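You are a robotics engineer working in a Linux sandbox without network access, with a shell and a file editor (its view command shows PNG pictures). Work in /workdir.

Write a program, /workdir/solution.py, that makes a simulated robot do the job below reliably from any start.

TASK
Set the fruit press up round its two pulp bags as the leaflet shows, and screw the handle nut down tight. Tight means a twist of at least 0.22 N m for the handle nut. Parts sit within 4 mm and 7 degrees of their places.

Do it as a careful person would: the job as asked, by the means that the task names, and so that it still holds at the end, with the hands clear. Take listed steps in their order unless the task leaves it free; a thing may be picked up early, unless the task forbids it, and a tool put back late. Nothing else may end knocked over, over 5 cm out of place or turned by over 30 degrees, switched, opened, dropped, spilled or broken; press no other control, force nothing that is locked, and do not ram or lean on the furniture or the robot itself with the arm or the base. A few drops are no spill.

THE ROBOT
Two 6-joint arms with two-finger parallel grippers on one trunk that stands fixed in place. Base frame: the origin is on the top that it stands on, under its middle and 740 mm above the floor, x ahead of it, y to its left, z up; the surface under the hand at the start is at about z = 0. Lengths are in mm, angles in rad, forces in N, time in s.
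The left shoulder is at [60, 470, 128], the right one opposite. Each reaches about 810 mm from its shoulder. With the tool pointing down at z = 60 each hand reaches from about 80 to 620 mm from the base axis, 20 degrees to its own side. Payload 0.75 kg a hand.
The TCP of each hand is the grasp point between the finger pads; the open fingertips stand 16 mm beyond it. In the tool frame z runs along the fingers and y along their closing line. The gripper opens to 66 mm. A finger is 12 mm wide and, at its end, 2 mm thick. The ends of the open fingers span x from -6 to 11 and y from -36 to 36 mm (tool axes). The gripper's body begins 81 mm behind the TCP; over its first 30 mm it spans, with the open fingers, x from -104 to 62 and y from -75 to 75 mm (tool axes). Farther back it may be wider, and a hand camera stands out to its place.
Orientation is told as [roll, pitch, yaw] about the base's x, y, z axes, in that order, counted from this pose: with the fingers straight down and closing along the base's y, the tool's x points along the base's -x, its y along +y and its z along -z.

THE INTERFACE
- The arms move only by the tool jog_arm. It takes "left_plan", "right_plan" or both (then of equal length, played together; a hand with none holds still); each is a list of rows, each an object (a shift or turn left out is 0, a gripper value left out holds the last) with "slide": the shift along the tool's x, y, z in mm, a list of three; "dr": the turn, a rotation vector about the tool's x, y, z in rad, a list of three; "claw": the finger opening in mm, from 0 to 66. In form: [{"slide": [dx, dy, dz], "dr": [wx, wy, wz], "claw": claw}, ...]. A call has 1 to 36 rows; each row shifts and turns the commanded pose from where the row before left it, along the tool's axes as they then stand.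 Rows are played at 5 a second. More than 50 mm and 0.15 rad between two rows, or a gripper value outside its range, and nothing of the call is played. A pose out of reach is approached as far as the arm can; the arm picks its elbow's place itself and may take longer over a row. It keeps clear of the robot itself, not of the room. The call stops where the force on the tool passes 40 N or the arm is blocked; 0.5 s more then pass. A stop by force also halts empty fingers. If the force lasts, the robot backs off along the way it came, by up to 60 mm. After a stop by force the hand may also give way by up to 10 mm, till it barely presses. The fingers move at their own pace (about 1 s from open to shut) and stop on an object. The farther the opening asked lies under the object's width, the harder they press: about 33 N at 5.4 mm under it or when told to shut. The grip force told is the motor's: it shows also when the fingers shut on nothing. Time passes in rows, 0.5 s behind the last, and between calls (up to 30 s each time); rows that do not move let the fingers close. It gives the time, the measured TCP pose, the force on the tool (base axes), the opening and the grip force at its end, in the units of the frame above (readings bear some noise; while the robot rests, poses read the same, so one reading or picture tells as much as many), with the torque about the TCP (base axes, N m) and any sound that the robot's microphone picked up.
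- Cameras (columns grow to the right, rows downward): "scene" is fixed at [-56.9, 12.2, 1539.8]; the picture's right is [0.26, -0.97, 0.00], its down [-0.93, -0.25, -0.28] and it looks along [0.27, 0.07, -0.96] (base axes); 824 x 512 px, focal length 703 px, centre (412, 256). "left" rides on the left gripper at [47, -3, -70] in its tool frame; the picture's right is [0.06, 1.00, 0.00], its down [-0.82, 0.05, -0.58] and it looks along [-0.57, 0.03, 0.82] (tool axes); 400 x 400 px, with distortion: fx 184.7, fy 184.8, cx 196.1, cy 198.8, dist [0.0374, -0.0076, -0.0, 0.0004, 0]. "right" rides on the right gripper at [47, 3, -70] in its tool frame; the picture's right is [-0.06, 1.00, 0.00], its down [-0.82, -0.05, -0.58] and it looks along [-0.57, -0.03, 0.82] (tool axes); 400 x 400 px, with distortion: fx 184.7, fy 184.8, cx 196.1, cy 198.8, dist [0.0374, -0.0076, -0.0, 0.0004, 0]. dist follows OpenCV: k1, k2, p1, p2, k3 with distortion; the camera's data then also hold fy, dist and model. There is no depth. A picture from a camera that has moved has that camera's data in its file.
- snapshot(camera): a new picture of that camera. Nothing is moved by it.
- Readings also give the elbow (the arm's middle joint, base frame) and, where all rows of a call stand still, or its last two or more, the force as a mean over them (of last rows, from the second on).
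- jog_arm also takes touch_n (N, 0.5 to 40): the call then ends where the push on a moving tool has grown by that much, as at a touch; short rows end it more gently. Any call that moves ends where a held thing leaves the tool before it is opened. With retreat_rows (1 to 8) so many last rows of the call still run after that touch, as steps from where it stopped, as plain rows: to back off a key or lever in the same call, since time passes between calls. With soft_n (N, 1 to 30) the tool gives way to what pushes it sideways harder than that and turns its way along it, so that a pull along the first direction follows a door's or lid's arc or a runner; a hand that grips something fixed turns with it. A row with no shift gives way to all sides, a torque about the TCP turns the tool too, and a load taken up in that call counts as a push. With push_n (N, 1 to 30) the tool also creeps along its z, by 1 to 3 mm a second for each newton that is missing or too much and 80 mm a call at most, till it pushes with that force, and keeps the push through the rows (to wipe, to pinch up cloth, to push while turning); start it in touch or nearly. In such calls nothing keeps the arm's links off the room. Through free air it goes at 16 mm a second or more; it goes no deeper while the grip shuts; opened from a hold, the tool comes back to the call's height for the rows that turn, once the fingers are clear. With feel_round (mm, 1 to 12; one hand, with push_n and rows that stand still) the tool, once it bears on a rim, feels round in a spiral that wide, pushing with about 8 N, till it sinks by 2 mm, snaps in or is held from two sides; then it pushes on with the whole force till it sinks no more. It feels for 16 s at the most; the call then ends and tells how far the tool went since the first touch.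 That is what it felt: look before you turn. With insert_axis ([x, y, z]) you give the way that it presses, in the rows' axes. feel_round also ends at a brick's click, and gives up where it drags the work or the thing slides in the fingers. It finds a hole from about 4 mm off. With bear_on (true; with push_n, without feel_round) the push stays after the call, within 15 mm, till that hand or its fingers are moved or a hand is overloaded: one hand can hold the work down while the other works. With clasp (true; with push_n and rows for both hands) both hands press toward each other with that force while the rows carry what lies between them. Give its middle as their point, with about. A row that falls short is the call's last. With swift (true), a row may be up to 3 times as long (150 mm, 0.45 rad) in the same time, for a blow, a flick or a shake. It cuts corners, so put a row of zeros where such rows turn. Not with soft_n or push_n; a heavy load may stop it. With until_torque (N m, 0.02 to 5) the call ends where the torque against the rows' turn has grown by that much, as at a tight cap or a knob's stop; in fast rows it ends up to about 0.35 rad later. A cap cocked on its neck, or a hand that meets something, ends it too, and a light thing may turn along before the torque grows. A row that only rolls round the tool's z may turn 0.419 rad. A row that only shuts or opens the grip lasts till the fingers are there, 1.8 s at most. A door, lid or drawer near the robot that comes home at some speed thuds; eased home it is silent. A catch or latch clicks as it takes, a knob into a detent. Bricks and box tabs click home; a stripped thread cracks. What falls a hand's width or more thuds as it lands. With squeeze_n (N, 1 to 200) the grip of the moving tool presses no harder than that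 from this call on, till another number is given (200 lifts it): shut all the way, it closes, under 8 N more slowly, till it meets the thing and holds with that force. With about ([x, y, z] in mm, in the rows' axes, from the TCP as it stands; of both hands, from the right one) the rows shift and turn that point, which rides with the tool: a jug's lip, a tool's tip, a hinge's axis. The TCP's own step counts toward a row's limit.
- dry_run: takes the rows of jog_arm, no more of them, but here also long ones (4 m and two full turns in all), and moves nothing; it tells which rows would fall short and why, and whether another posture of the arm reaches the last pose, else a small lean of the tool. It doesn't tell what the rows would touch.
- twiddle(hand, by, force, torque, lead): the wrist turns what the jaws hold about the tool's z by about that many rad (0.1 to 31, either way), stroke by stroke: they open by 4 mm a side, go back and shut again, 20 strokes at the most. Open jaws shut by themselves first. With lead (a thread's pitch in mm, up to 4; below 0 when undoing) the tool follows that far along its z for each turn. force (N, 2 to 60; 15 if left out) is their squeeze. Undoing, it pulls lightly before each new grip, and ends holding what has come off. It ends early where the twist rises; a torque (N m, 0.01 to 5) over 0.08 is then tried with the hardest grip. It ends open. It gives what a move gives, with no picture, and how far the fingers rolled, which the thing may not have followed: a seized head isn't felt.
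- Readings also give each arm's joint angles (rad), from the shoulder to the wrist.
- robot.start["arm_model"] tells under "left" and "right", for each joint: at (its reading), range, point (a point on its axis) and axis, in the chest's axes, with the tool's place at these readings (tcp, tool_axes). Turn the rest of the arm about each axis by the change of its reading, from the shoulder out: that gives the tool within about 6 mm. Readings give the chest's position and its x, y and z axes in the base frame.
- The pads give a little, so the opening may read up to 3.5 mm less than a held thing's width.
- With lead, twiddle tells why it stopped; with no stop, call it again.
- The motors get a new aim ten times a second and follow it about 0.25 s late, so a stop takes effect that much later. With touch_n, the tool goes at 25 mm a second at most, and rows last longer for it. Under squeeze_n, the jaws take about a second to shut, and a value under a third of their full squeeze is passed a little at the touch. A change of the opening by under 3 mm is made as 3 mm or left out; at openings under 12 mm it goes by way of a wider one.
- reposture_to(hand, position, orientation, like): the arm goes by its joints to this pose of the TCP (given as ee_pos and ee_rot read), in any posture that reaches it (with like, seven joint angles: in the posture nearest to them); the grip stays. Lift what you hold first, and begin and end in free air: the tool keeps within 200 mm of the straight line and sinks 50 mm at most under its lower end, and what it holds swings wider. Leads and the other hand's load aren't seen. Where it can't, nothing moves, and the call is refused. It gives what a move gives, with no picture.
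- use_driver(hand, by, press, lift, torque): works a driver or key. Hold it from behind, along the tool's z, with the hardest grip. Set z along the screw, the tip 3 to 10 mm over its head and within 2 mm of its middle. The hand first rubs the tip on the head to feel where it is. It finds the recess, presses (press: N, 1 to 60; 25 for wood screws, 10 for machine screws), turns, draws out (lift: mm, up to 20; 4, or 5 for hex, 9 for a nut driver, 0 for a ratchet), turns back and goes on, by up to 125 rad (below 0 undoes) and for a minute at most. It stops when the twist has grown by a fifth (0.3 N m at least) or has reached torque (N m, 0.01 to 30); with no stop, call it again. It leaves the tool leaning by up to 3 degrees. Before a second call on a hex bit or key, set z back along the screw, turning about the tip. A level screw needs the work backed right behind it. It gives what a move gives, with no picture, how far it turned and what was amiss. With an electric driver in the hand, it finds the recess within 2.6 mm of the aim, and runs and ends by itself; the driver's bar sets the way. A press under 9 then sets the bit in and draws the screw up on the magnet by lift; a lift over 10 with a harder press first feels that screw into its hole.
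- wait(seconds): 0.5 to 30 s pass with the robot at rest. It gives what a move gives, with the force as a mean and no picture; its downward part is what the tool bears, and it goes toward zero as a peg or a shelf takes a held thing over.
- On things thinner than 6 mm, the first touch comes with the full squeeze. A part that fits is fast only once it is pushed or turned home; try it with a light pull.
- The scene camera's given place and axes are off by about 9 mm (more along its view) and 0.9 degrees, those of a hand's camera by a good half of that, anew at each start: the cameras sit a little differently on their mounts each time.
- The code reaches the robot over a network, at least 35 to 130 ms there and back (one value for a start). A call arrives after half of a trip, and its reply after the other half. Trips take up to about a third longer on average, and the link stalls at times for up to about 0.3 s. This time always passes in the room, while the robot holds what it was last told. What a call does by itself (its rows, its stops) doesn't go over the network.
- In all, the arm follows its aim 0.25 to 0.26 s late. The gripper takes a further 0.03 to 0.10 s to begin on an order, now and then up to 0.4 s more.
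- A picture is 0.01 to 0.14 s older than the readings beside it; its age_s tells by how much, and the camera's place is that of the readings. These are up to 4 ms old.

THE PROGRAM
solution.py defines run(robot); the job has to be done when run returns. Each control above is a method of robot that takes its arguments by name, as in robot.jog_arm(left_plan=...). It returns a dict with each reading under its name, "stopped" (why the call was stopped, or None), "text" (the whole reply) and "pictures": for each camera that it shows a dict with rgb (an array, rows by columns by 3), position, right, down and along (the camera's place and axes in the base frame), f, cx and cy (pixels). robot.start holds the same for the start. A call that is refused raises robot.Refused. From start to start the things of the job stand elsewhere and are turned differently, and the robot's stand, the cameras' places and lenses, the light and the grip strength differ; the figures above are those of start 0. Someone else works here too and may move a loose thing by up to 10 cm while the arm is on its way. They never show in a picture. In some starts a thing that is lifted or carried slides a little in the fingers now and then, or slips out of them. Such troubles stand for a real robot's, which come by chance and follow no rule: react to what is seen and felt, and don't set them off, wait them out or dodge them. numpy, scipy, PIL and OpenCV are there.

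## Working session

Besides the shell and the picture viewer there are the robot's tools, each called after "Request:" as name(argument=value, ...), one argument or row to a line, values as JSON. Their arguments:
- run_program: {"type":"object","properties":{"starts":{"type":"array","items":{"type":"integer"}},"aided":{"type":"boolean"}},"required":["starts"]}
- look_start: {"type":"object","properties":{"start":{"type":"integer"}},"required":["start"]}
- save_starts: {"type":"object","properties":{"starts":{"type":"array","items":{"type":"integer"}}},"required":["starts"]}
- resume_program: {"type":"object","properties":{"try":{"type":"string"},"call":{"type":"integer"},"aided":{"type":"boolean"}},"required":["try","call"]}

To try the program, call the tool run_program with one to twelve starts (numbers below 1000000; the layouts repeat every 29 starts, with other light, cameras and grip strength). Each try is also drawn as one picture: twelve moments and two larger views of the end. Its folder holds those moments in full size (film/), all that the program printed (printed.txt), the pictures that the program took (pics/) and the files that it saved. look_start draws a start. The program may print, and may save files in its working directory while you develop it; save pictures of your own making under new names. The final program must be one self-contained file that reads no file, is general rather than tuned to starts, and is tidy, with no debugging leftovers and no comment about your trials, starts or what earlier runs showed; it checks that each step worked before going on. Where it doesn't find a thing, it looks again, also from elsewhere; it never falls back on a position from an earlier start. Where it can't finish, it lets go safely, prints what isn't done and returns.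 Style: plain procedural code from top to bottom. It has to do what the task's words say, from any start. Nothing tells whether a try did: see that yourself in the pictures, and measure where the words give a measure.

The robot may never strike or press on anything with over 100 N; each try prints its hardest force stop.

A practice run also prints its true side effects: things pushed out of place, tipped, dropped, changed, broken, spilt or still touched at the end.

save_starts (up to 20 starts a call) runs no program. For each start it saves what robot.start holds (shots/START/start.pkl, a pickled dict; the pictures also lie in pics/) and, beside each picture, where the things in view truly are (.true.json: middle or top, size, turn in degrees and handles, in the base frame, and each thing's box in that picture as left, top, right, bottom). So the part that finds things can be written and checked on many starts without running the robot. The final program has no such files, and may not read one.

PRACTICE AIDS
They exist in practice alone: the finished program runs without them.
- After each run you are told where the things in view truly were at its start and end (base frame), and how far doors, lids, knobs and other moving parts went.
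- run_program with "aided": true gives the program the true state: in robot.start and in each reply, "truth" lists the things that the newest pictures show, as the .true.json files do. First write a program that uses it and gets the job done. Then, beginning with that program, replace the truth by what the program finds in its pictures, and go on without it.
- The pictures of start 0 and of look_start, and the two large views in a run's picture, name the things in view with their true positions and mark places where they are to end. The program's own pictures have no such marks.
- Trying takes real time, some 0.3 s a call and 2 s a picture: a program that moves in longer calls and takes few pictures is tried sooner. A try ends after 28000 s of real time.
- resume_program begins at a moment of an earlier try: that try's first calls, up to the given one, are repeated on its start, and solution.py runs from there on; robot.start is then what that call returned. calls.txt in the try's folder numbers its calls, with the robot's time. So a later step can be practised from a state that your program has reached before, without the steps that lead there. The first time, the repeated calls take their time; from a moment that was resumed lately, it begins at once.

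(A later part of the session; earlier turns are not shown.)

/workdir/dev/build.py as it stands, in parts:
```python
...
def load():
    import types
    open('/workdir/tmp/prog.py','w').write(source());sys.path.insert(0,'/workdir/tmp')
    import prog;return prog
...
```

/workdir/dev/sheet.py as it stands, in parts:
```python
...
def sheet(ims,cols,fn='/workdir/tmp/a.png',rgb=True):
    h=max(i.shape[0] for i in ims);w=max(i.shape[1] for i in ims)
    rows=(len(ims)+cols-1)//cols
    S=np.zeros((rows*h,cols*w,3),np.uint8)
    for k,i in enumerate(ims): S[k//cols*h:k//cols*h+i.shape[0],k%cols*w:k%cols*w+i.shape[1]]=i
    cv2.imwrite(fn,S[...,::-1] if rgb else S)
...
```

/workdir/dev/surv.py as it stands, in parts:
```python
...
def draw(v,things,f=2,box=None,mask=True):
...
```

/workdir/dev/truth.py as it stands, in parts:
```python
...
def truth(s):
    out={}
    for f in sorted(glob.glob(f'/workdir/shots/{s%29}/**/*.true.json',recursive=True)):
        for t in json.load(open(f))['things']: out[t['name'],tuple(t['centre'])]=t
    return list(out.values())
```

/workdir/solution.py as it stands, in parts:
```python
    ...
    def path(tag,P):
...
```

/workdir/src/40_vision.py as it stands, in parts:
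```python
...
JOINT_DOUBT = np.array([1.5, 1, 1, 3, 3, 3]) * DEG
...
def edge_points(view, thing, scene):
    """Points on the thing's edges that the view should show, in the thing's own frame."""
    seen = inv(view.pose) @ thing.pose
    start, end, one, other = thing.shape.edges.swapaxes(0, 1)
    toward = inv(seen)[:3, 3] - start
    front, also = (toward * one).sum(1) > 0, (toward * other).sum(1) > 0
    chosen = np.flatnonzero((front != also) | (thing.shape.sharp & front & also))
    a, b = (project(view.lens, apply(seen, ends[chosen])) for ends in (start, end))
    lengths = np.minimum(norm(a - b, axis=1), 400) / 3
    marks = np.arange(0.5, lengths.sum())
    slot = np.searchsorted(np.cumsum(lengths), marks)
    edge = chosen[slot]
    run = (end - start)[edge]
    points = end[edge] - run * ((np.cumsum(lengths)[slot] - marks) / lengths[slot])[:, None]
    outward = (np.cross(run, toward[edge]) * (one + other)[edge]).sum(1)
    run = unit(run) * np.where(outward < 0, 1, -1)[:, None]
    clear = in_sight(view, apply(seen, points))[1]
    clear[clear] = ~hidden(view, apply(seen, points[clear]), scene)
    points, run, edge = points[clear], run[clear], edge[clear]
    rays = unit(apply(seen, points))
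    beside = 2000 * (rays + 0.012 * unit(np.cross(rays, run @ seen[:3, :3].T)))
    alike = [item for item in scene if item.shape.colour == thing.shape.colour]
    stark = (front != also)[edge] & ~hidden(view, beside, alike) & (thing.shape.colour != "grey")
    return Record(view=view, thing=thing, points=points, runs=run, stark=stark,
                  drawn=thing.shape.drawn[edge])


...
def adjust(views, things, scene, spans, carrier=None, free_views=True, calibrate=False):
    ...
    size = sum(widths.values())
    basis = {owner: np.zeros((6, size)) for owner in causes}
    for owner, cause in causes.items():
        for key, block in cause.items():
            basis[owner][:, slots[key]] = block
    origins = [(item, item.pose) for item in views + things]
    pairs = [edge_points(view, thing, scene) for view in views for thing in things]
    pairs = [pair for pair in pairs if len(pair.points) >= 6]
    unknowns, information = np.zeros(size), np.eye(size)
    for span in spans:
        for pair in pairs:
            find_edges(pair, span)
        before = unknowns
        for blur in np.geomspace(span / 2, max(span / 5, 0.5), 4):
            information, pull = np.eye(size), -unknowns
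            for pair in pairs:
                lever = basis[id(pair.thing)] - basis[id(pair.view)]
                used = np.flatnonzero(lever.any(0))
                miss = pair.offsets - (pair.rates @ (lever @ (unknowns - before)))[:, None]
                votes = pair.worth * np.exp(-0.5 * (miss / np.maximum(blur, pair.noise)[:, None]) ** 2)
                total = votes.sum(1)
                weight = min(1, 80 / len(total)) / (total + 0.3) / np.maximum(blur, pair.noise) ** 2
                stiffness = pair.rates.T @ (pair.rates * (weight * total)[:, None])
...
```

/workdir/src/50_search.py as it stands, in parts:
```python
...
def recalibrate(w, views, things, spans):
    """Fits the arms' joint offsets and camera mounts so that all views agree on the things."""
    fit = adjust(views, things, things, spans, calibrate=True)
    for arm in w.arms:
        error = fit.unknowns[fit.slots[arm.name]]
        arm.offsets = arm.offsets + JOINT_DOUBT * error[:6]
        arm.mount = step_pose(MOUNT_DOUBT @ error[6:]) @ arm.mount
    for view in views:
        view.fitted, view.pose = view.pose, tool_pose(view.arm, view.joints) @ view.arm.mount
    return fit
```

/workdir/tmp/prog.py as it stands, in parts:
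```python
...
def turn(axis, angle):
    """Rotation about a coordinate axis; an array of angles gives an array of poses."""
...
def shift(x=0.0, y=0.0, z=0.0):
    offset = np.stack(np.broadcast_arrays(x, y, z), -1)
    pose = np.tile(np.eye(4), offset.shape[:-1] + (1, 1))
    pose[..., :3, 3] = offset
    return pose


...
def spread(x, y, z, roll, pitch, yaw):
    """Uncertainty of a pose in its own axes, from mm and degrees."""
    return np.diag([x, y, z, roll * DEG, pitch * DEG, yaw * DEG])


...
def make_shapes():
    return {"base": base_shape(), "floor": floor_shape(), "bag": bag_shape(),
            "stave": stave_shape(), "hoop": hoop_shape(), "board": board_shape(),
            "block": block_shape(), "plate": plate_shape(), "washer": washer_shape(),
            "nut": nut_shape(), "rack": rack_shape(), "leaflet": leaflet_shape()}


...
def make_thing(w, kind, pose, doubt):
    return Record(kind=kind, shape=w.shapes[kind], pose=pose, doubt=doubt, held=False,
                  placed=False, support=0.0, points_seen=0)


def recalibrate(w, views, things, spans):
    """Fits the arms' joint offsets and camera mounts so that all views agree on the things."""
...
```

```bash
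cd /workdir && cat dev/P.py dev/surv.py dev/truth.py dev/build.py dev/sheet.py tmp/u1.py
```

```text
import os;os.environ['OPENBLAS_NUM_THREADS']='1'
import sys,pickle,time,glob;sys.path.insert(0,'/workdir/dev')
import build;prog=build.load()
from prog import *
from sheet import sheet,up,lab
from truth import truth
np.set_printoptions(precision=2,suppress=True,linewidth=200)
from P import *
def world(L):
    w=Record(shapes=make_shapes(),things=[],arms=[])
    for l,(name,s) in zip(L,(('left',-1),('right',1))):
        p=l['pic'];r=l['r']
        arm=Record(name=name,sense=s,shoulder=np.array([60,-470.*s,128]),offsets=np.zeros(6),opening=66.,lens=Record(fx=p['f'],fy=p['fy'],cx=p['cx'],cy=p['cy'],k1=p['dist'][0],k2=p['dist'][1]))
        arm.told_mount=inv(rp(r,name))@camera_pose(p);arm.mount=mount_from_fingers(arm,p['rgb'],r[name+'_grip_width'])
        rgb=p['rgb'][:150].reshape(-1,3).astype(np.float32);arm.white=np.median(rgb[likeness(['grey'],rgb,np.array([128,120,108.]))[0]>.3],0)
        w.arms.append(arm)
    return w
def rp(r,h):
    M=shift(*r[h+'_ee_pos']);M[:3,:3]=Rotation.from_euler('xyz',r[h+'_ee_rot']).as_matrix();return M@FINGERS_DOWN
def views(w,L,tags=('survey',)):
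    V=[]
    for l in L:
        if l['tag'] in tags and l['cam']!='scene':
            for a in w.arms: a.joints=solve_joints(a,rp(l['r'],a.name));a.opening=l['r'][a.name+'_grip_width']
            V.append(make_view(w,w.arms[l['cam']=='right'],l['pic']))
    return V
def draw(v,things,f=2,box=None,mask=True):
    im=v.rgb.copy()
    if mask: im[...,2][v.near<4000]=np.minimum(im[...,2][v.near<4000].astype(int)+50,255)
    x0,y0,x1,y1=box or (0,0,400,400);im=up(im[y0:y1,x0:x1],f)
    for t in things:
        p=edge_points(v,t,things)
        for u in project(v.lens,apply(inv(v.pose)@t.pose,p.points)): cv2.circle(im,tuple(np.round(((u-[x0,y0]+.5)*f-.5)*8).astype(int)),6,(0,255,255),-1,cv2.LINE_AA,3)
    return im
import json,glob,numpy as np
def truth(s):
    out={}
    for f in sorted(glob.glob(f'/workdir/shots/{s%29}/**/*.true.json',recursive=True)):
        for t in json.load(open(f))['things']: out[t['name'],tuple(t['centre'])]=t
    return list(out.values())
import glob,sys
def source(): return ''.join(open(f).read() for f in sorted(glob.glob('/workdir/src/*.py'))).rstrip()+'\n'
def load():
    import types
    open('/workdir/tmp/prog.py','w').write(source());sys.path.insert(0,'/workdir/tmp')
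    import prog;return prog
if __name__=='__main__': open('/workdir/solution.py','w').write(source())
import cv2,numpy as np,pickle
def load(run):
    import glob
    return pickle.load(open(glob.glob(f'/workdir/runs/{run}*/log.pkl')[0],'rb'))
def sheet(ims,cols,fn='/workdir/tmp/a.png',rgb=True):
    h=max(i.shape[0] for i in ims);w=max(i.shape[1] for i in ims)
    rows=(len(ims)+cols-1)//cols
    S=np.zeros((rows*h,cols*w,3),np.uint8)
    for k,i in enumerate(ims): S[k//cols*h:k//cols*h+i.shape[0],k%cols*w:k%cols*w+i.shape[1]]=i
    cv2.imwrite(fn,S[...,::-1] if rgb else S)
def up(i,f): return cv2.resize(np.ascontiguousarray(i),None,fx=f,fy=f,interpolation=cv2.INTER_CUBIC)
def lab(i,t):
    i=np.ascontiguousarray(i).copy();cv2.putText(i,t,(3,14),0,.5,(0,0,0),3);cv2.putText(i,t,(3,14),0,.5,(255,255,0),1);return i
import sys;sys.path.insert(0,'dev')
from surv import *
ims=[]
for s in (21,9,2,17,7,5):
    L=pickle.load(open(f'runs/009_start{s}/log.pkl','rb'));w=world(L);V=views(w,L)
    t=time.time();vol=colour_volume(V,((150,600),(-300,300)));c=candidates(vol,w.shapes['base'],turn(Z,np.arange(0,360,30)*DEG),2);print(s,[(a.round(2),p[:2,3],round(heading(p)/DEG)) for a,p in c],truth(s)[0]['centre'],truth(s)[0]['yaw'])
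    b=make_thing(w,'base',c[0][1],spread(15,15,.01,.01,.01,.01))
    for sp in ((30,20),(16,10),(8,5),(5,3)): recalibrate(w,V,[b],sp);print('  ',b.pose[:3,3],b.support.round(2),[a.offsets/DEG for a in w.arms])
    tr=[]
    for y in range(0,360,15):
        t2=make_thing(w,'base',b.pose@turn(Z,y*DEG),spread(1,1,.01,.01,.01,8));adjust(V,[t2],[t2],(6,3),free_views=False);tr.append(t2)
    print([round(float(x.support),2) for x in tr]);b=max(tr,key=lambda x:x.support);b.doubt=spread(5,5,.01,.01,.01,3)
    for sp in ((5,3),(3,2)): recalibrate(w,V,[b],sp);print('  ',b.pose[:3,3],heading(b.pose)/DEG,b.support.round(2),[a.offsets/DEG for a in w.arms])
    print(time.time()-t)
    pickle.dump((w,V,b),open(f'tmp/cal{s}.pkl','wb'))
    if s==21: ims+=[draw(V[i],[b],1.5) for i in (0,4,11,19)]
sheet(ims,4)
```

View /workdir/start0/pics/000_scene.png

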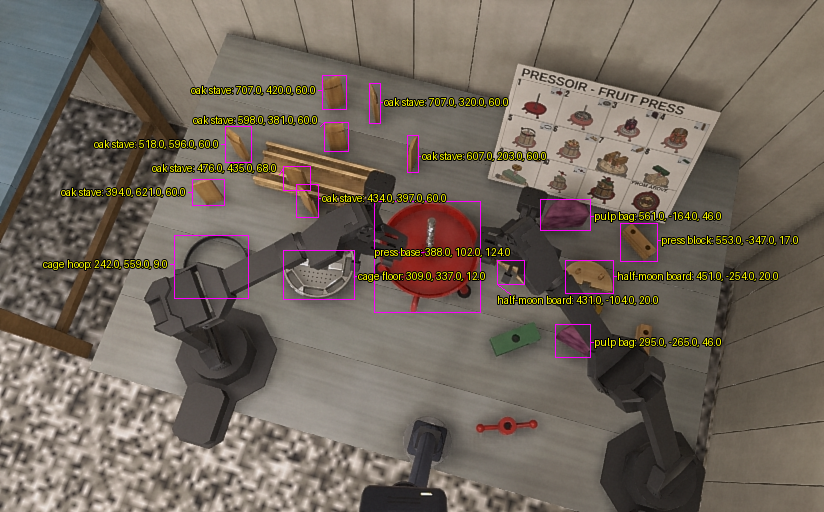

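View /workdir/tmp/a.png

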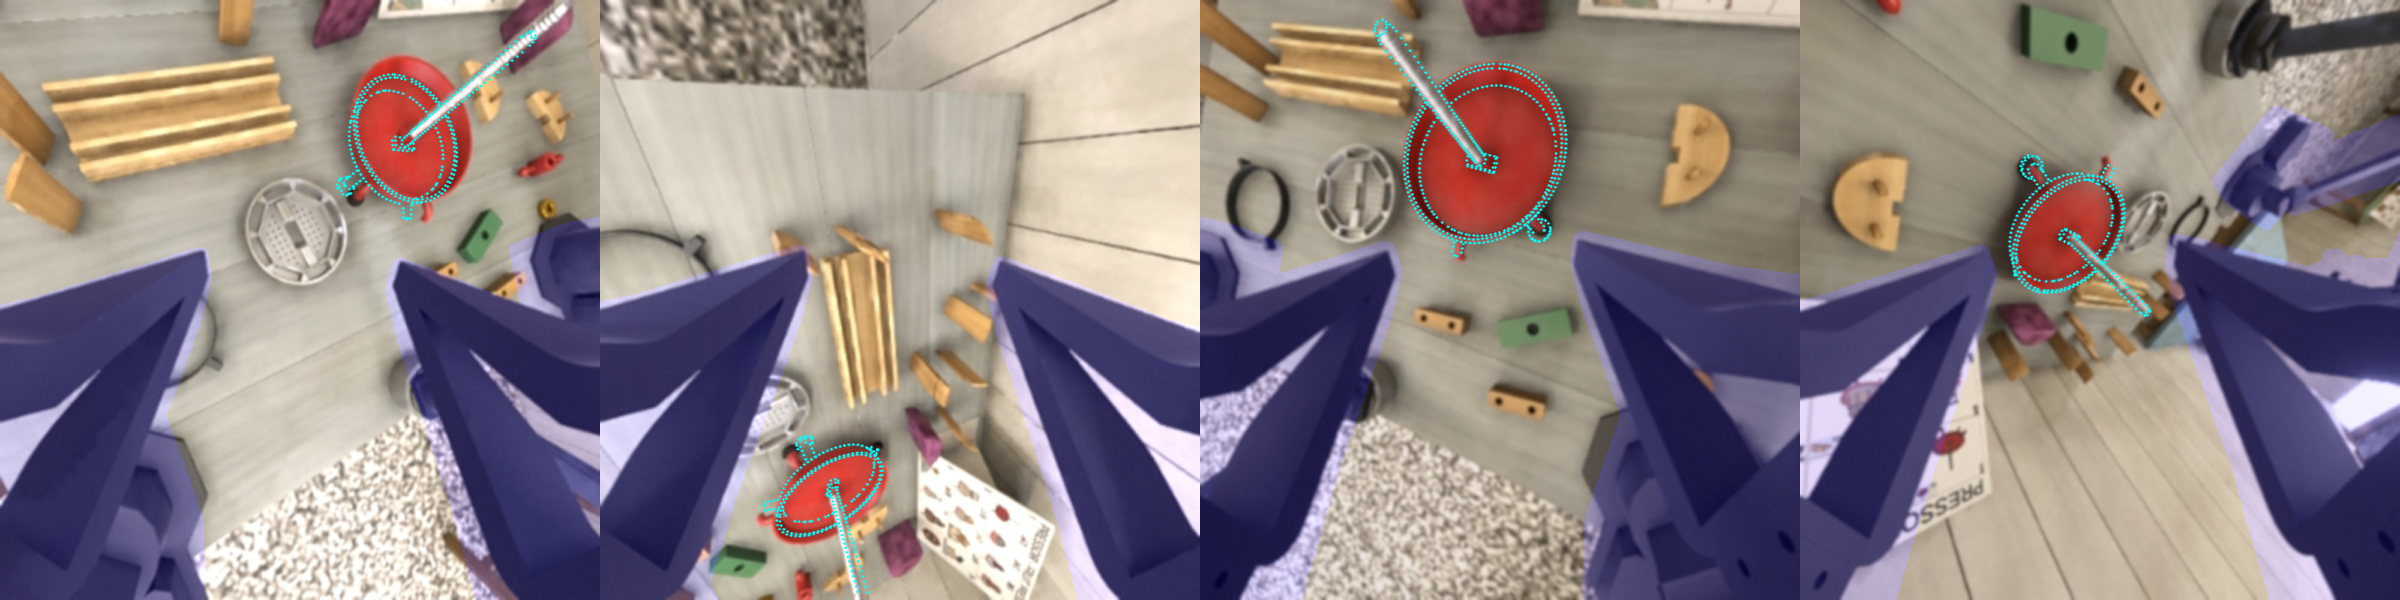

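```bash
cd /workdir && python - <<'E'
import re
p='src/40_vision.py';s=open(p).read()
s=s.replace("np.where(outward < 0, 1, -1)","np.where(outward < 0, -1, 1)")
s=s.replace("""    unknowns, information = np.zeros(size), np.eye(size)
""","""    unknowns, earlier = np.zeros(size), np.zeros(size)
    if calibrate:
        for view in views:
            earlier[slots[view.arm.name]] = view.arm.errors
""")
s=s.replace("information, pull = np.eye(size), -unknowns","information, pull = np.eye(size), -unknowns - earlier")
open(p,'w').write(s)
p='src/50_search.py';s=open(p).read()
s=s.replace("""        arm.offsets = arm.offsets + JOINT_DOUBT * error[:6]
""","""        arm.errors = arm.errors + error
        arm.offsets = JOINT_DOUBT * arm.errors[:6]
""")
open(p,'w').write(s)
p='dev/surv.py';s=open(p).read()
s=s.replace("offsets=np.zeros(6),","offsets=np.zeros(6),errors=np.zeros(12),")
open(p,'w').write(s)
E
time python tmp/u1.py
```

```text
21 [(np.float32(0.57), array([ 394., -100.]), 0)] [390.0, -114.0, 124.0] -90.0
   [ 402.39 -121.91   -0.  ] 0.69 [array([ 0.  , -0.47, -0.01, -0.27, -1.27, -4.35]), array([-1.71,  0.03, -0.59, -1.76,  3.14,  0.43])]
   [ 396.95 -120.2    -0.  ] 0.63 [array([ 0.47, -0.44,  0.11, -0.38, -1.12, -4.4 ]), array([-0.83,  0.38, -0.74, -1.99,  3.29,  0.17])]
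   [ 395.88 -118.87   -0.  ] 0.56 [array([ 0.28, -0.67,  0.23, -0.33, -0.86, -4.4 ]), array([-0.55,  0.44, -0.81, -2.06,  3.24,  0.08])]
   [ 395.85 -117.58   -0.  ] 0.54 [array([-0.04, -1.05,  0.39, -0.32, -0.6 , -4.43]), array([-0.32,  0.48, -0.87, -2.17,  3.08, -0.03])]
[0.36, 0.31, 0.3, 0.3, 0.3, 0.31, 0.31, 0.31, 0.34, 0.3, 0.3, 0.3, 0.3, 0.31, 0.31, 0.32, 0.34, 0.31, 0.3, 0.3, 0.3, 0.3, 0.31, 0.32]
   [ 395.61 -121.26    0.  ] -1.5359652201049965 0.55 [array([ 0.3 , -0.58, -0.17, -0.33, -0.66, -4.63]), array([-0.86,  0.21, -0.76, -2.04,  3.53,  0.1 ])]
   [ 395.79 -121.52    0.  ] -1.4773579751649428 0.53 [array([ 0.24, -0.54, -0.26, -0.29, -0.59, -4.65]), array([-0.88,  0.23, -0.79, -2.09,  3.52,  0.  ])]
2.926231622695923
9 [(np.float32(0.5), array([410.,  76.]), 180)] [400.0, 92.0, 124.0] -91.0
   [420.73  96.46  -0.  ] 0.64 [array([-1.91, -0.07, -0.77, -0.64,  0.94, -2.11]), array([-2.52, -0.68, -0.76,  5.25, -0.5 , -0.22])]
   [420.15  99.16  -0.  ] 0.59 [array([-1.77,  0.25, -0.83, -0.8 ,  0.86, -2.27]), array([-2.62, -0.34, -0.71,  5.73, -0.68, -0.09])]
   [419.18  99.33  -0.  ] 0.53 [array([-1.62,  0.48, -1.11, -0.9 ,  1.04, -2.39]), array([-2.66, -0.13, -0.92,  5.81, -0.5 , -0.14])]
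   [420.75  99.83  -0.  ] 0.54 [array([-1.81,  0.57, -1.32, -0.88,  1.14, -2.44]), array([-2.82, -0.02, -1.03,  5.87, -0.5 , -0.15])]
[0.45, 0.45, 0.44, 0.44, 0.47, 0.45, 0.45, 0.44, 0.44, 0.44, 0.43, 0.45, 0.5, 0.46, 0.46, 0.44, 0.44, 0.43, 0.43, 0.44, 0.48, 0.45, 0.46, 0.45]
   [416.38  98.44   0.  ] -0.06052559081229344 0.6 [array([-1.31,  0.28, -1.08, -1.02,  1.18, -2.54]), array([-2.65, -0.5 , -0.69,  5.71, -0.36, -0.31])]
   [415.87  98.37   0.  ] -0.16673503940560216 0.58 [array([-1.28,  0.23, -1.08, -1.03,  1.22, -2.57]), array([-2.71, -0.56, -0.67,  5.75, -0.26, -0.36])]
2.980266571044922
2 [(np.float32(0.56), array([362.,  28.]), 0)] [369.0, 54.0, 124.0] -94.0
   [394.91  56.87  -0.  ] 0.68 [array([-0.93,  0.05, -0.68, -3.05, -1.37, -4.14]), array([-1.49, -0.41, -0.51,  1.02, -2.37,  0.42])]
   [395.    58.95  -0.  ] 0.64 [array([-0.79,  0.02, -0.24, -3.01, -1.89, -4.26]), array([-1.14,  0.1 , -0.57,  1.17, -2.75,  0.56])]
   [393.97  59.87  -0.  ] 0.55 [array([-0.68,  0.03, -0.32, -3.18, -1.77, -4.22]), array([-0.74,  0.57, -0.9 ,  1.07, -2.87,  0.57])]
   [394.38  60.12  -0.  ] 0.52 [array([-0.65,  0.09, -0.49, -3.29, -1.69, -4.18]), array([-0.74,  0.7 , -1.1 ,  1.03, -2.83,  0.54])]
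[0.44, 0.38, 0.38, 0.38, 0.37, 0.37, 0.38, 0.39, 0.42, 0.38, 0.38, 0.38, 0.38, 0.38, 0.38, 0.39, 0.42, 0.38, 0.38, 0.37, 0.37, 0.37, 0.38, 0.4]
   [389.15  57.28   0.  ] -3.3875951969670006 0.54 [array([ 0.22, -0.05, -0.42, -3.62, -1.78, -4.3 ]), array([-0.78, -0.03, -0.64,  0.93, -2.41,  0.34])]
   [388.32  57.1    0.  ] -3.42470011018039 0.52 [array([ 0.3 , -0.04, -0.5 , -3.66, -1.68, -4.32]), array([-0.77, -0.07, -0.65,  0.92, -2.32,  0.29])]
3.0885369777679443
17 [(np.float32(0.62), array([322.,  -4.]), 0)] [321.0, -11.0, 124.0] -90.0
   [337.9 -10.   -0. ] 0.68 [array([-1.38, -0.25, -0.83,  0.46,  0.03,  1.13]), array([-1.26, -0.03, -0.39, -0.75, -0.04,  2.23])]
   [335.85 -10.95  -0.  ] 0.62 [array([-1.21, -0.2 , -0.61,  0.69, -0.19,  1.01]), array([-0.81,  0.04, -0.12, -0.92, -0.32,  2.26])]
   [332.5  -11.17  -0.  ] 0.55 [array([-0.99, -0.38, -0.53,  0.7 , -0.07,  0.9 ]), array([-0.33, -0.35,  0.17, -1.17, -0.43,  2.15])]
   [332.3  -11.19  -0.  ] 0.56 [array([-1.09, -0.38, -0.66,  0.71,  0.08,  0.83]), array([-0.35, -0.33,  0.04, -1.23, -0.34,  2.04])]
[0.41, 0.36, 0.36, 0.36, 0.36, 0.36, 0.35, 0.35, 0.38, 0.35, 0.35, 0.37, 0.37, 0.37, 0.36, 0.36, 0.38, 0.35, 0.35, 0.35, 0.36, 0.35, 0.35, 0.36]
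   [332.27 -10.83   0.  ] -0.020207081549285646 0.56 [array([-1.12, -0.43, -0.64,  0.69,  0.11,  0.82]), array([-0.31, -0.27, -0.01, -1.23, -0.35,  2.04])]
   [332.32 -11.04   0.  ] 0.04360619331197014 0.54 [array([-1.17, -0.36, -0.76,  0.73,  0.2 ,  0.79]), array([-0.29, -0.31, -0.03, -1.29, -0.35,  2.03])]
2.9098851680755615
7 [(np.float32(0.57), array([414.,  88.]), 0)] [410.0, 93.0, 124.0] -84.0
   [422.1   93.47  -0.  ] 0.68 [array([-0.81, -0.32, -0.14, -1.3 ,  1.33, -1.84]), array([-0.76,  0.16, -0.47, -0.22,  1.08, -0.83])]
   [421.88  96.18  -0.  ] 0.61 [array([-1.01,  0.08, -0.41, -1.21,  1.58, -1.89]), array([-0.61,  0.46, -0.72, -0.18,  1.07, -0.88])]
   [421.2   96.86  -0.  ] 0.53 [array([-1.05,  0.42, -0.83, -1.18,  1.95, -1.9 ]), array([-0.56,  0.43, -0.72, -0.14,  1.14, -0.85])]
   [421.33  96.51  -0.  ] 0.52 [array([-1.02,  0.5 , -1.04, -1.23,  2.08, -1.97]), array([-0.6 ,  0.23, -0.61, -0.19,  1.15, -0.85])]
[0.47, 0.45, 0.43, 0.41, 0.41, 0.41, 0.41, 0.41, 0.44, 0.44, 0.43, 0.42, 0.42, 0.42, 0.41, 0.42, 0.44, 0.43, 0.42, 0.41, 0.41, 0.41, 0.41, 0.42]
   [416.73  95.92   0.  ] 6.308183707875695 0.58 [array([-0.55,  0.08, -0.7 , -1.4 ,  2.14, -2.07]), array([-0.31, -0.25, -0.27, -0.4 ,  1.18, -1.  ])]
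   [416.03  95.7    0.  ] 6.199561012118532 0.56 [array([-0.49,  0.08, -0.77, -1.42,  2.25, -2.1 ]), array([-0.3 , -0.32, -0.23, -0.43,  1.23, -1.01])]
3.055114984512329
5 [(np.float32(0.62), array([394., 132.]), 0)] [394.0, 109.0, 124.0] -88.0
   [416.78 104.59  -0.  ] 0.71 [array([-1.31, -0.36, -0.8 ,  1.4 , -1.41,  1.73]), array([-0.37, -0.26,  0.24, -3.62, -0.78, -0.65])]
   [410.57 101.74  -0.  ] 0.64 [array([-0.44,  0.04, -0.93,  1.34, -1.32,  1.55]), array([-0.02, -0.39,  0.51, -3.72, -0.57, -0.69])]
   [409.57 101.33  -0.  ] 0.56 [array([-0.29,  0.38, -1.19,  1.35, -1.27,  1.48]), array([-0.04, -0.63,  0.75, -3.69, -0.54, -0.59])]
   [413.03 102.69  -0.  ] 0.54 [array([-0.68,  0.74, -1.64,  1.38, -1.11,  1.49]), array([-0.31, -0.48,  0.51, -3.61, -0.52, -0.5 ])]
[0.42, 0.38, 0.36, 0.36, 0.36, 0.35, 0.36, 0.37, 0.4, 0.37, 0.37, 0.37, 0.37, 0.36, 0.36, 0.36, 0.39, 0.36, 0.36, 0.36, 0.36, 0.36, 0.36, 0.37]
   [409.95 103.78   0.  ] 2.2396388881420637 0.56 [array([-0.61,  0.31, -1.24,  1.36, -1.02,  1.48]), array([-0.05, -0.68,  0.39, -3.78, -0.41, -0.94])]
   [409.97 103.7    0.  ] 2.2603329442061604 0.54 [array([-0.61,  0.36, -1.32,  1.36, -0.97,  1.47]), array([-0.07, -0.68,  0.35, -3.8 , -0.36, -0.95])]
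3.0140016078948975
real	0m21.356s
user	0m20.891s
sys	0m0.814s
```

```bash
cd /workdir && python - <<'E'
import sys;sys.path.insert(0,'dev')
from P import *
for t in truth(21): print(t)
S=make_shapes()
for k,s in S.items(): print(k,s.low,s.high,s.middle,len(s.triangles),len(s.edges),len(s.skin))
E
ls runs/009_start21 runs/009_start21/film | head -40; cat runs/009_start21/printed.txt | head
```

```text
{'name': 'press base', 'centre': [390.0, -114.0, 124.0], 'size': [226.0, 267.0, 256.0], 'yaw': -90.0, 'tilt': 0, 'foot_top_z': [-4.0, 253.0], 'box': [432, 162, 528, 281]}
{'name': 'cage floor', 'centre': [314.0, 110.0, 12.0], 'size': [160.0, 160.0, 24.0], 'yaw': -172.0, 'tilt': 0, 'foot_top_z': [0.0, 24.0], 'box': [416, 283, 489, 353]}
{'name': 'oak stave', 'centre': [506.0, 376.0, 60.0], 'size': [42.0, 13.0, 120.0], 'yaw': -37.0, 'tilt': 0, 'foot_top_z': [0.0, 120.0], 'box': [294, 325, 310, 369]}
{'name': 'oak stave', 'centre': [421.0, 380.0, 60.0], 'size': [42.0, 13.0, 120.0], 'yaw': -37.0, 'tilt': 0, 'foot_top_z': [0.0, 120.0], 'box': [324, 351, 339, 395]}
{'name': 'oak stave', 'centre': [609.0, 93.0, 60.0], 'size': [42.0, 13.0, 120.0], 'yaw': 76.0, 'tilt': 0, 'foot_top_z': [0.0, 120.0], 'box': [342, 213, 364, 255]}
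{'name': 'oak stave', 'centre': [685.0, 83.0, 60.0], 'size': [42.0, 13.0, 120.0], 'yaw': 153.0, 'tilt': 0, 'foot_top_z': [0.0, 120.0], 'box': [324, 196, 340, 239]}
{'name': 'oak stave', 'centre': [768.0, 226.0, 60.0], 'size': [42.0, 13.0, 120.0], 'yaw': -18.0, 'tilt': 0, 'foot_top_z': [0.0, 120.0], 'box': [256, 216, 277, 259]}
{'name': 'oak stave', 'centre': [695.0, 202.0, 60.0], 'size': [42.0, 13.0, 120.0], 'yaw': -111.0, 'tilt': 0, 'foot_top_z': [0.0, 120.0], 'box': [282, 229, 309, 267]}
{'name': 'oak stave', 'centre': [681.0, -93.0, 60.0], 'size': [42.0, 13.0, 120.0], 'yaw': 131.0, 'tilt': 0, 'foot_top_z': [0.0, 120.0], 'box': [376, 152, 384, 197]}
{'name': 'oak stave', 'centre': [674.0, 373.0, 60.0], 'size': [42.0, 13.0, 120.0], 'yaw': -55.0, 'tilt': 0, 'foot_top_z': [0.0, 120.0], 'box': [236, 281, 257, 325]}
{'name': 'cage hoop', 'centre': [249.0, 343.0, 9.0], 'size': [188.0, 146.0, 18.0], 'yaw': 35.0, 'tilt': 0, 'foot_top_z': [0.0, 18.0], 'box': [364, 383, 460, 460]}
{'name': 'pulp bag', 'centre': [608.0, -80.0, 46.0], 'size': [103.0, 41.0, 92.0], 'yaw': -83.0, 'tilt': 0, 'foot_top_z': [0.0, 92.0], 'box': [389, 173, 417, 221]}
{'name': 'half-moon board', 'centre': [458.0, -370.0, 20.0], 'size': [117.0, 58.0, 40.0], 'yaw': -170.0, 'tilt': 0, 'foot_top_z': [0.0, 40.0], 'box': [485, 154, 527, 181]}
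{'name': 'press block', 'centre': [159.0, -104.0, 17.0], 'size': [24.0, 82.0, 34.0], 'yaw': -175.0, 'tilt': 0, 'foot_top_z': [0.0, 34.0], 'box': [549, 267, 575, 305]}
{'name': 'pulp bag', 'centre': [526.0, -492.0, 46.0], 'size': [103.0, 41.0, 92.0], 'yaw': 179.0, 'tilt': 0, 'foot_top_z': [0.0, 92.0], 'box': [492, 102, 528, 143]}
{'name': 'half-moon board', 'centre': [379.0, -539.0, 20.0], 'size': [117.0, 58.0, 40.0], 'yaw': -156.0, 'tilt': 0, 'foot_top_z': [0.0, 40.0], 'box': [542, 134, 585, 155]}
base [-133.36 -114.89    0.  ] [130.3  114.89 253.  ] [ -1.53   0.   126.5 ] 824 624 23186
floor [-80. -80.   0.] [80. 80. 24.] [ 0.  0. 12.] 608 460 13704
bag [-19.9  -51.21   0.  ] [21.4  51.21 91.7 ] [ 0.75  0.   45.85] 120 125 4923
stave [ -6.5 -21.    0. ] [  6.5  21.  120. ] [ 0.  0. 60.] 90 69 2218
hoop [-73. -94.   0.] [73. 94. 18.] [0. 0. 9.] 416 312 4020
board [-28.66 -58.49   0.  ] [29.   58.49 40.  ] [ 0.17  0.   20.  ] 296 219 2705
block [-41. -12.   0.] [41. 12. 34.] [ 0.  0. 17.] 16 44 1818
plate [-19.75 -51.     0.  ] [19.75 51.   22.5 ] [ 0.    0.   11.25] 16 28 2290
washer [-20.2 -20.2   0. ] [20.2 20.2 11.5] [0.   0.   5.75] 192 144 768
nut [-66.4 -18.    0. ] [66.4 18.  35.5] [ 0.    0.   17.75] 608 516 2266
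rack [ -45. -145.    0.] [ 45. 145.  40.] [ 0.  0. 20.] 16 12 5050
leaflet [  -0.85 -210.     -0.53] [158.23 210.   252.4 ] [ 78.69   0.   125.94] 16 12 5720
runs/009_start21:
calls.txt
film
film.png
log.pkl
pics
printed.txt
rec.pkl
solution.py

runs/009_start21/film:
00_0s.png
01_8s.png
02_24s.png
03_53s.png
04_66s.png
05_82s.png
06_104s.png
07_120s.png
08_142s.png
09_167s.png
10_186s.png
11_201s.png
wall 1798564379.3868258 1986
wall 1798564473.0130253 141.8
wall 1798564516.8284683 201.4
```

```bash
cd /workdir && cat >> dev/surv.py <<'E'
KIND={'press base':('base',90),'cage floor':('floor',90),'oak stave':('stave',90),'cage hoop':('hoop',90),'pulp bag':('bag',90),'half-moon board':('board',90),'press block':('block',90)}
def true_things(w,s,doubt=None):
    T=[]
    for t in truth(s):
        if t['name'] not in KIND: continue
        k,d=KIND[t['name']]
        pose=shift(t['centre'][0],t['centre'][1],max(0,t['foot_top_z'][0]))@turn(Z,(t['yaw']+d)*DEG)
        if k=='bag': pose=pose@shift(-0.75)
        T.append(make_thing(w,k,pose,spread(.4,.4,.2,.01,.01,.5) if doubt is None else doubt))
    return T
E
cat > tmp/u2.py <<'E'
import sys;sys.path.insert(0,'dev')
from surv import *
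ims=[];out={}
for s in (21,9,2,17,7,5):
    w,V,b=pickle.load(open(f'tmp/cal{s}.pkl','rb'))
    T=true_things(w,s);t=time.time()
    T[0].doubt=spread(.4,.4,2,.01,.01,.5)
    for sp in ((20,14),(12,8)): recalibrate(w,V,T[:1],sp)
    for sp in ((8,5),(5,3),(3,2)):
        T=true_things(w,s);T[0].doubt=spread(.4,.4,2,.01,.01,.5)
        fit=recalibrate(w,V,T,sp)
    print(s,time.time()-t,[a.errors for a in w.arms]);print([(t.kind,t.support.round(2)) for t in T],T[0].pose[:3,3])
    print(np.array([fit.unknowns[fit.slots[id(v)]] for v in V]).std(0))
    pickle.dump((w,V,T),open(f'tmp/tru{s}.pkl','wb'))
    if s==21:
        for v in V: v.pose=v.fitted
        ims+=[draw(V[i],T,2) for i in (0,4,11,19)]
sheet(ims,2)
E
python tmp/u2.py
```

```text
21 2.217834234237671 [array([ 0.12, -0.64,  0.47, -0.09, -0.26, -1.46, -1.42,  0.35, -1.09, -0.42,  0.31,  0.19]), array([ 0.22,  1.68, -1.68, -0.68,  1.03, -0.  ,  0.07,  0.46,  0.69, -0.89,  0.29, -0.  ])]
[('base', np.float64(0.34)), ('floor', np.float64(0.6)), ('stave', np.float64(0.67)), ('stave', np.float64(0.62)), ('stave', np.float64(0.62)), ('stave', np.float64(0.58)), ('stave', np.float64(0.68)), ('stave', np.float64(0.59)), ('stave', np.float64(0.58)), ('stave', np.float64(0.61)), ('hoop', np.float64(0.54)), ('bag', np.float64(0.84)), ('board', np.float64(0.53)), ('block', np.float64(0.62)), ('bag', np.float64(0.82)), ('board', np.float64(0.57))] [ 392.63 -114.91    0.18]
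[1.43 1.04 1.04 0.8  0.58 0.53]
9 2.192598342895508 [array([ 0.16,  0.34, -0.45, -0.31,  0.23, -0.83, -0.44,  0.35,  0.37, -0.31,  0.02,  0.11]), array([-1.55, -1.2 ,  0.68,  1.91, -0.19, -0.15, -0.87, -0.03, -2.14,  1.01, -0.75, -0.02])]
[('base', np.float64(0.38)), ('floor', np.float64(0.75)), ('stave', np.float64(0.62)), ('stave', np.float64(0.69)), ('stave', np.float64(0.63)), ('stave', np.float64(0.72)), ('stave', np.float64(0.57)), ('stave', np.float64(0.61)), ('stave', np.float64(0.7)), ('stave', np.float64(0.63)), ('hoop', np.float64(0.56)), ('bag', np.float64(0.94)), ('board', np.float64(0.63)), ('block', np.float64(0.74)), ('bag', np.float64(0.93)), ('board', np.float64(0.63))] [402.83  90.85   0.9 ]
[1.16 1.02 1.1  0.87 0.61 0.48]
2 2.362199306488037 [array([ 1.26, -0.59,  0.66, -1.29, -0.63, -1.25, -0.51,  0.67, -1.57,  0.41, -0.05,  0.17]), array([-0.  , -1.24,  0.91,  0.29, -0.77,  0.23, -1.2 , -1.  , -2.5 , -0.35, -0.25,  0.03])]
[('base', np.float64(0.34)), ('floor', np.float64(0.62)), ('stave', np.float64(0.65)), ('stave', np.float64(0.49)), ('stave', np.float64(0.62)), ('stave', np.float64(0.66)), ('stave', np.float64(0.51)), ('stave', np.float64(0.62)), ('stave', np.float64(0.64)), ('stave', np.float64(0.48)), ('hoop', np.float64(0.5)), ('bag', np.float64(0.76)), ('board', np.float64(0.42)), ('block', np.float64(0.67)), ('bag', np.float64(0.78)), ('board', np.float64(0.51))] [372.59  53.86   0.35]
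[1.43 1.91 1.26 1.09 0.81 1.02]
17 2.269652843475342 [array([-0.2 , -0.26, -0.  ,  0.25, -0.14,  0.33, -0.11,  1.2 , -0.59,  0.36,  1.35, -0.04]), array([ 0.49, -0.32,  0.36, -0.46, -0.2 ,  0.77, -1.33,  0.28, -0.68,  0.32, -1.08,  0.1 ])]
[('base', np.float64(0.36)), ('floor', np.float64(0.74)), ('stave', np.float64(0.56)), ('stave', np.float64(0.7)), ('stave', np.float64(0.68)), ('stave', np.float64(0.58)), ('stave', np.float64(0.71)), ('stave', np.float64(0.71)), ('stave', np.float64(0.65)), ('stave', np.float64(0.61)), ('hoop', np.float64(0.58)), ('bag', np.float64(0.88)), ('board', np.float64(0.56)), ('block', np.float64(0.83)), ('bag', np.float64(0.85)), ('board', np.float64(0.62))] [324.82 -10.95   0.54]
[0.77 0.95 1.12 0.96 0.87 0.77]
7 2.420560598373413 [array([ 0.18,  0.94, -0.96, -0.48,  0.56, -0.7 , -0.35,  0.36,  0.83, -0.05,  1.49,  0.09]), array([ 0.08,  0.12, -0.25, -0.17,  0.33, -0.31, -1.92, -0.23, -0.35, -0.27,  0.1 , -0.04])]
[('base', np.float64(0.36)), ('floor', np.float64(0.71)), ('stave', np.float64(0.66)), ('stave', np.float64(0.64)), ('stave', np.float64(0.65)), ('stave', np.float64(0.63)), ('stave', np.float64(0.66)), ('stave', np.float64(0.75)), ('stave', np.float64(0.59)), ('stave', np.float64(0.7)), ('hoop', np.float64(0.52)), ('bag', np.float64(0.87)), ('board', np.float64(0.59)), ('block', np.float64(0.77)), ('bag', np.float64(0.88)), ('board', np.float64(0.62))] [412.79  92.25   0.27]
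[1.07 1.1  1.01 0.59 0.51 0.51]
5 2.3573062419891357 [array([-0.31, -0.85,  0.57,  0.45, -0.42,  0.51, -0.67,  1.89, -1.61,  0.01, -1.03, -0.07]), array([ 0.95,  0.06, -0.04, -1.26, -0.16, -0.15, -0.82,  0.21, -0.51,  1.36, -0.59, -0.02])]
[('base', np.float64(0.36)), ('floor', np.float64(0.67)), ('stave', np.float64(0.62)), ('stave', np.float64(0.61)), ('stave', np.float64(0.64)), ('stave', np.float64(0.64)), ('stave', np.float64(0.68)), ('stave', np.float64(0.63)), ('stave', np.float64(0.55)), ('stave', np.float64(0.67)), ('hoop', np.float64(0.58)), ('bag', np.float64(0.87)), ('board', np.float64(0.47)), ('block', np.float64(0.78)), ('bag', np.float64(0.81)), ('board', np.float64(0.58))] [397.5  108.29   0.71]
[0.96 1.17 1.12 0.91 0.69 0.56]
```

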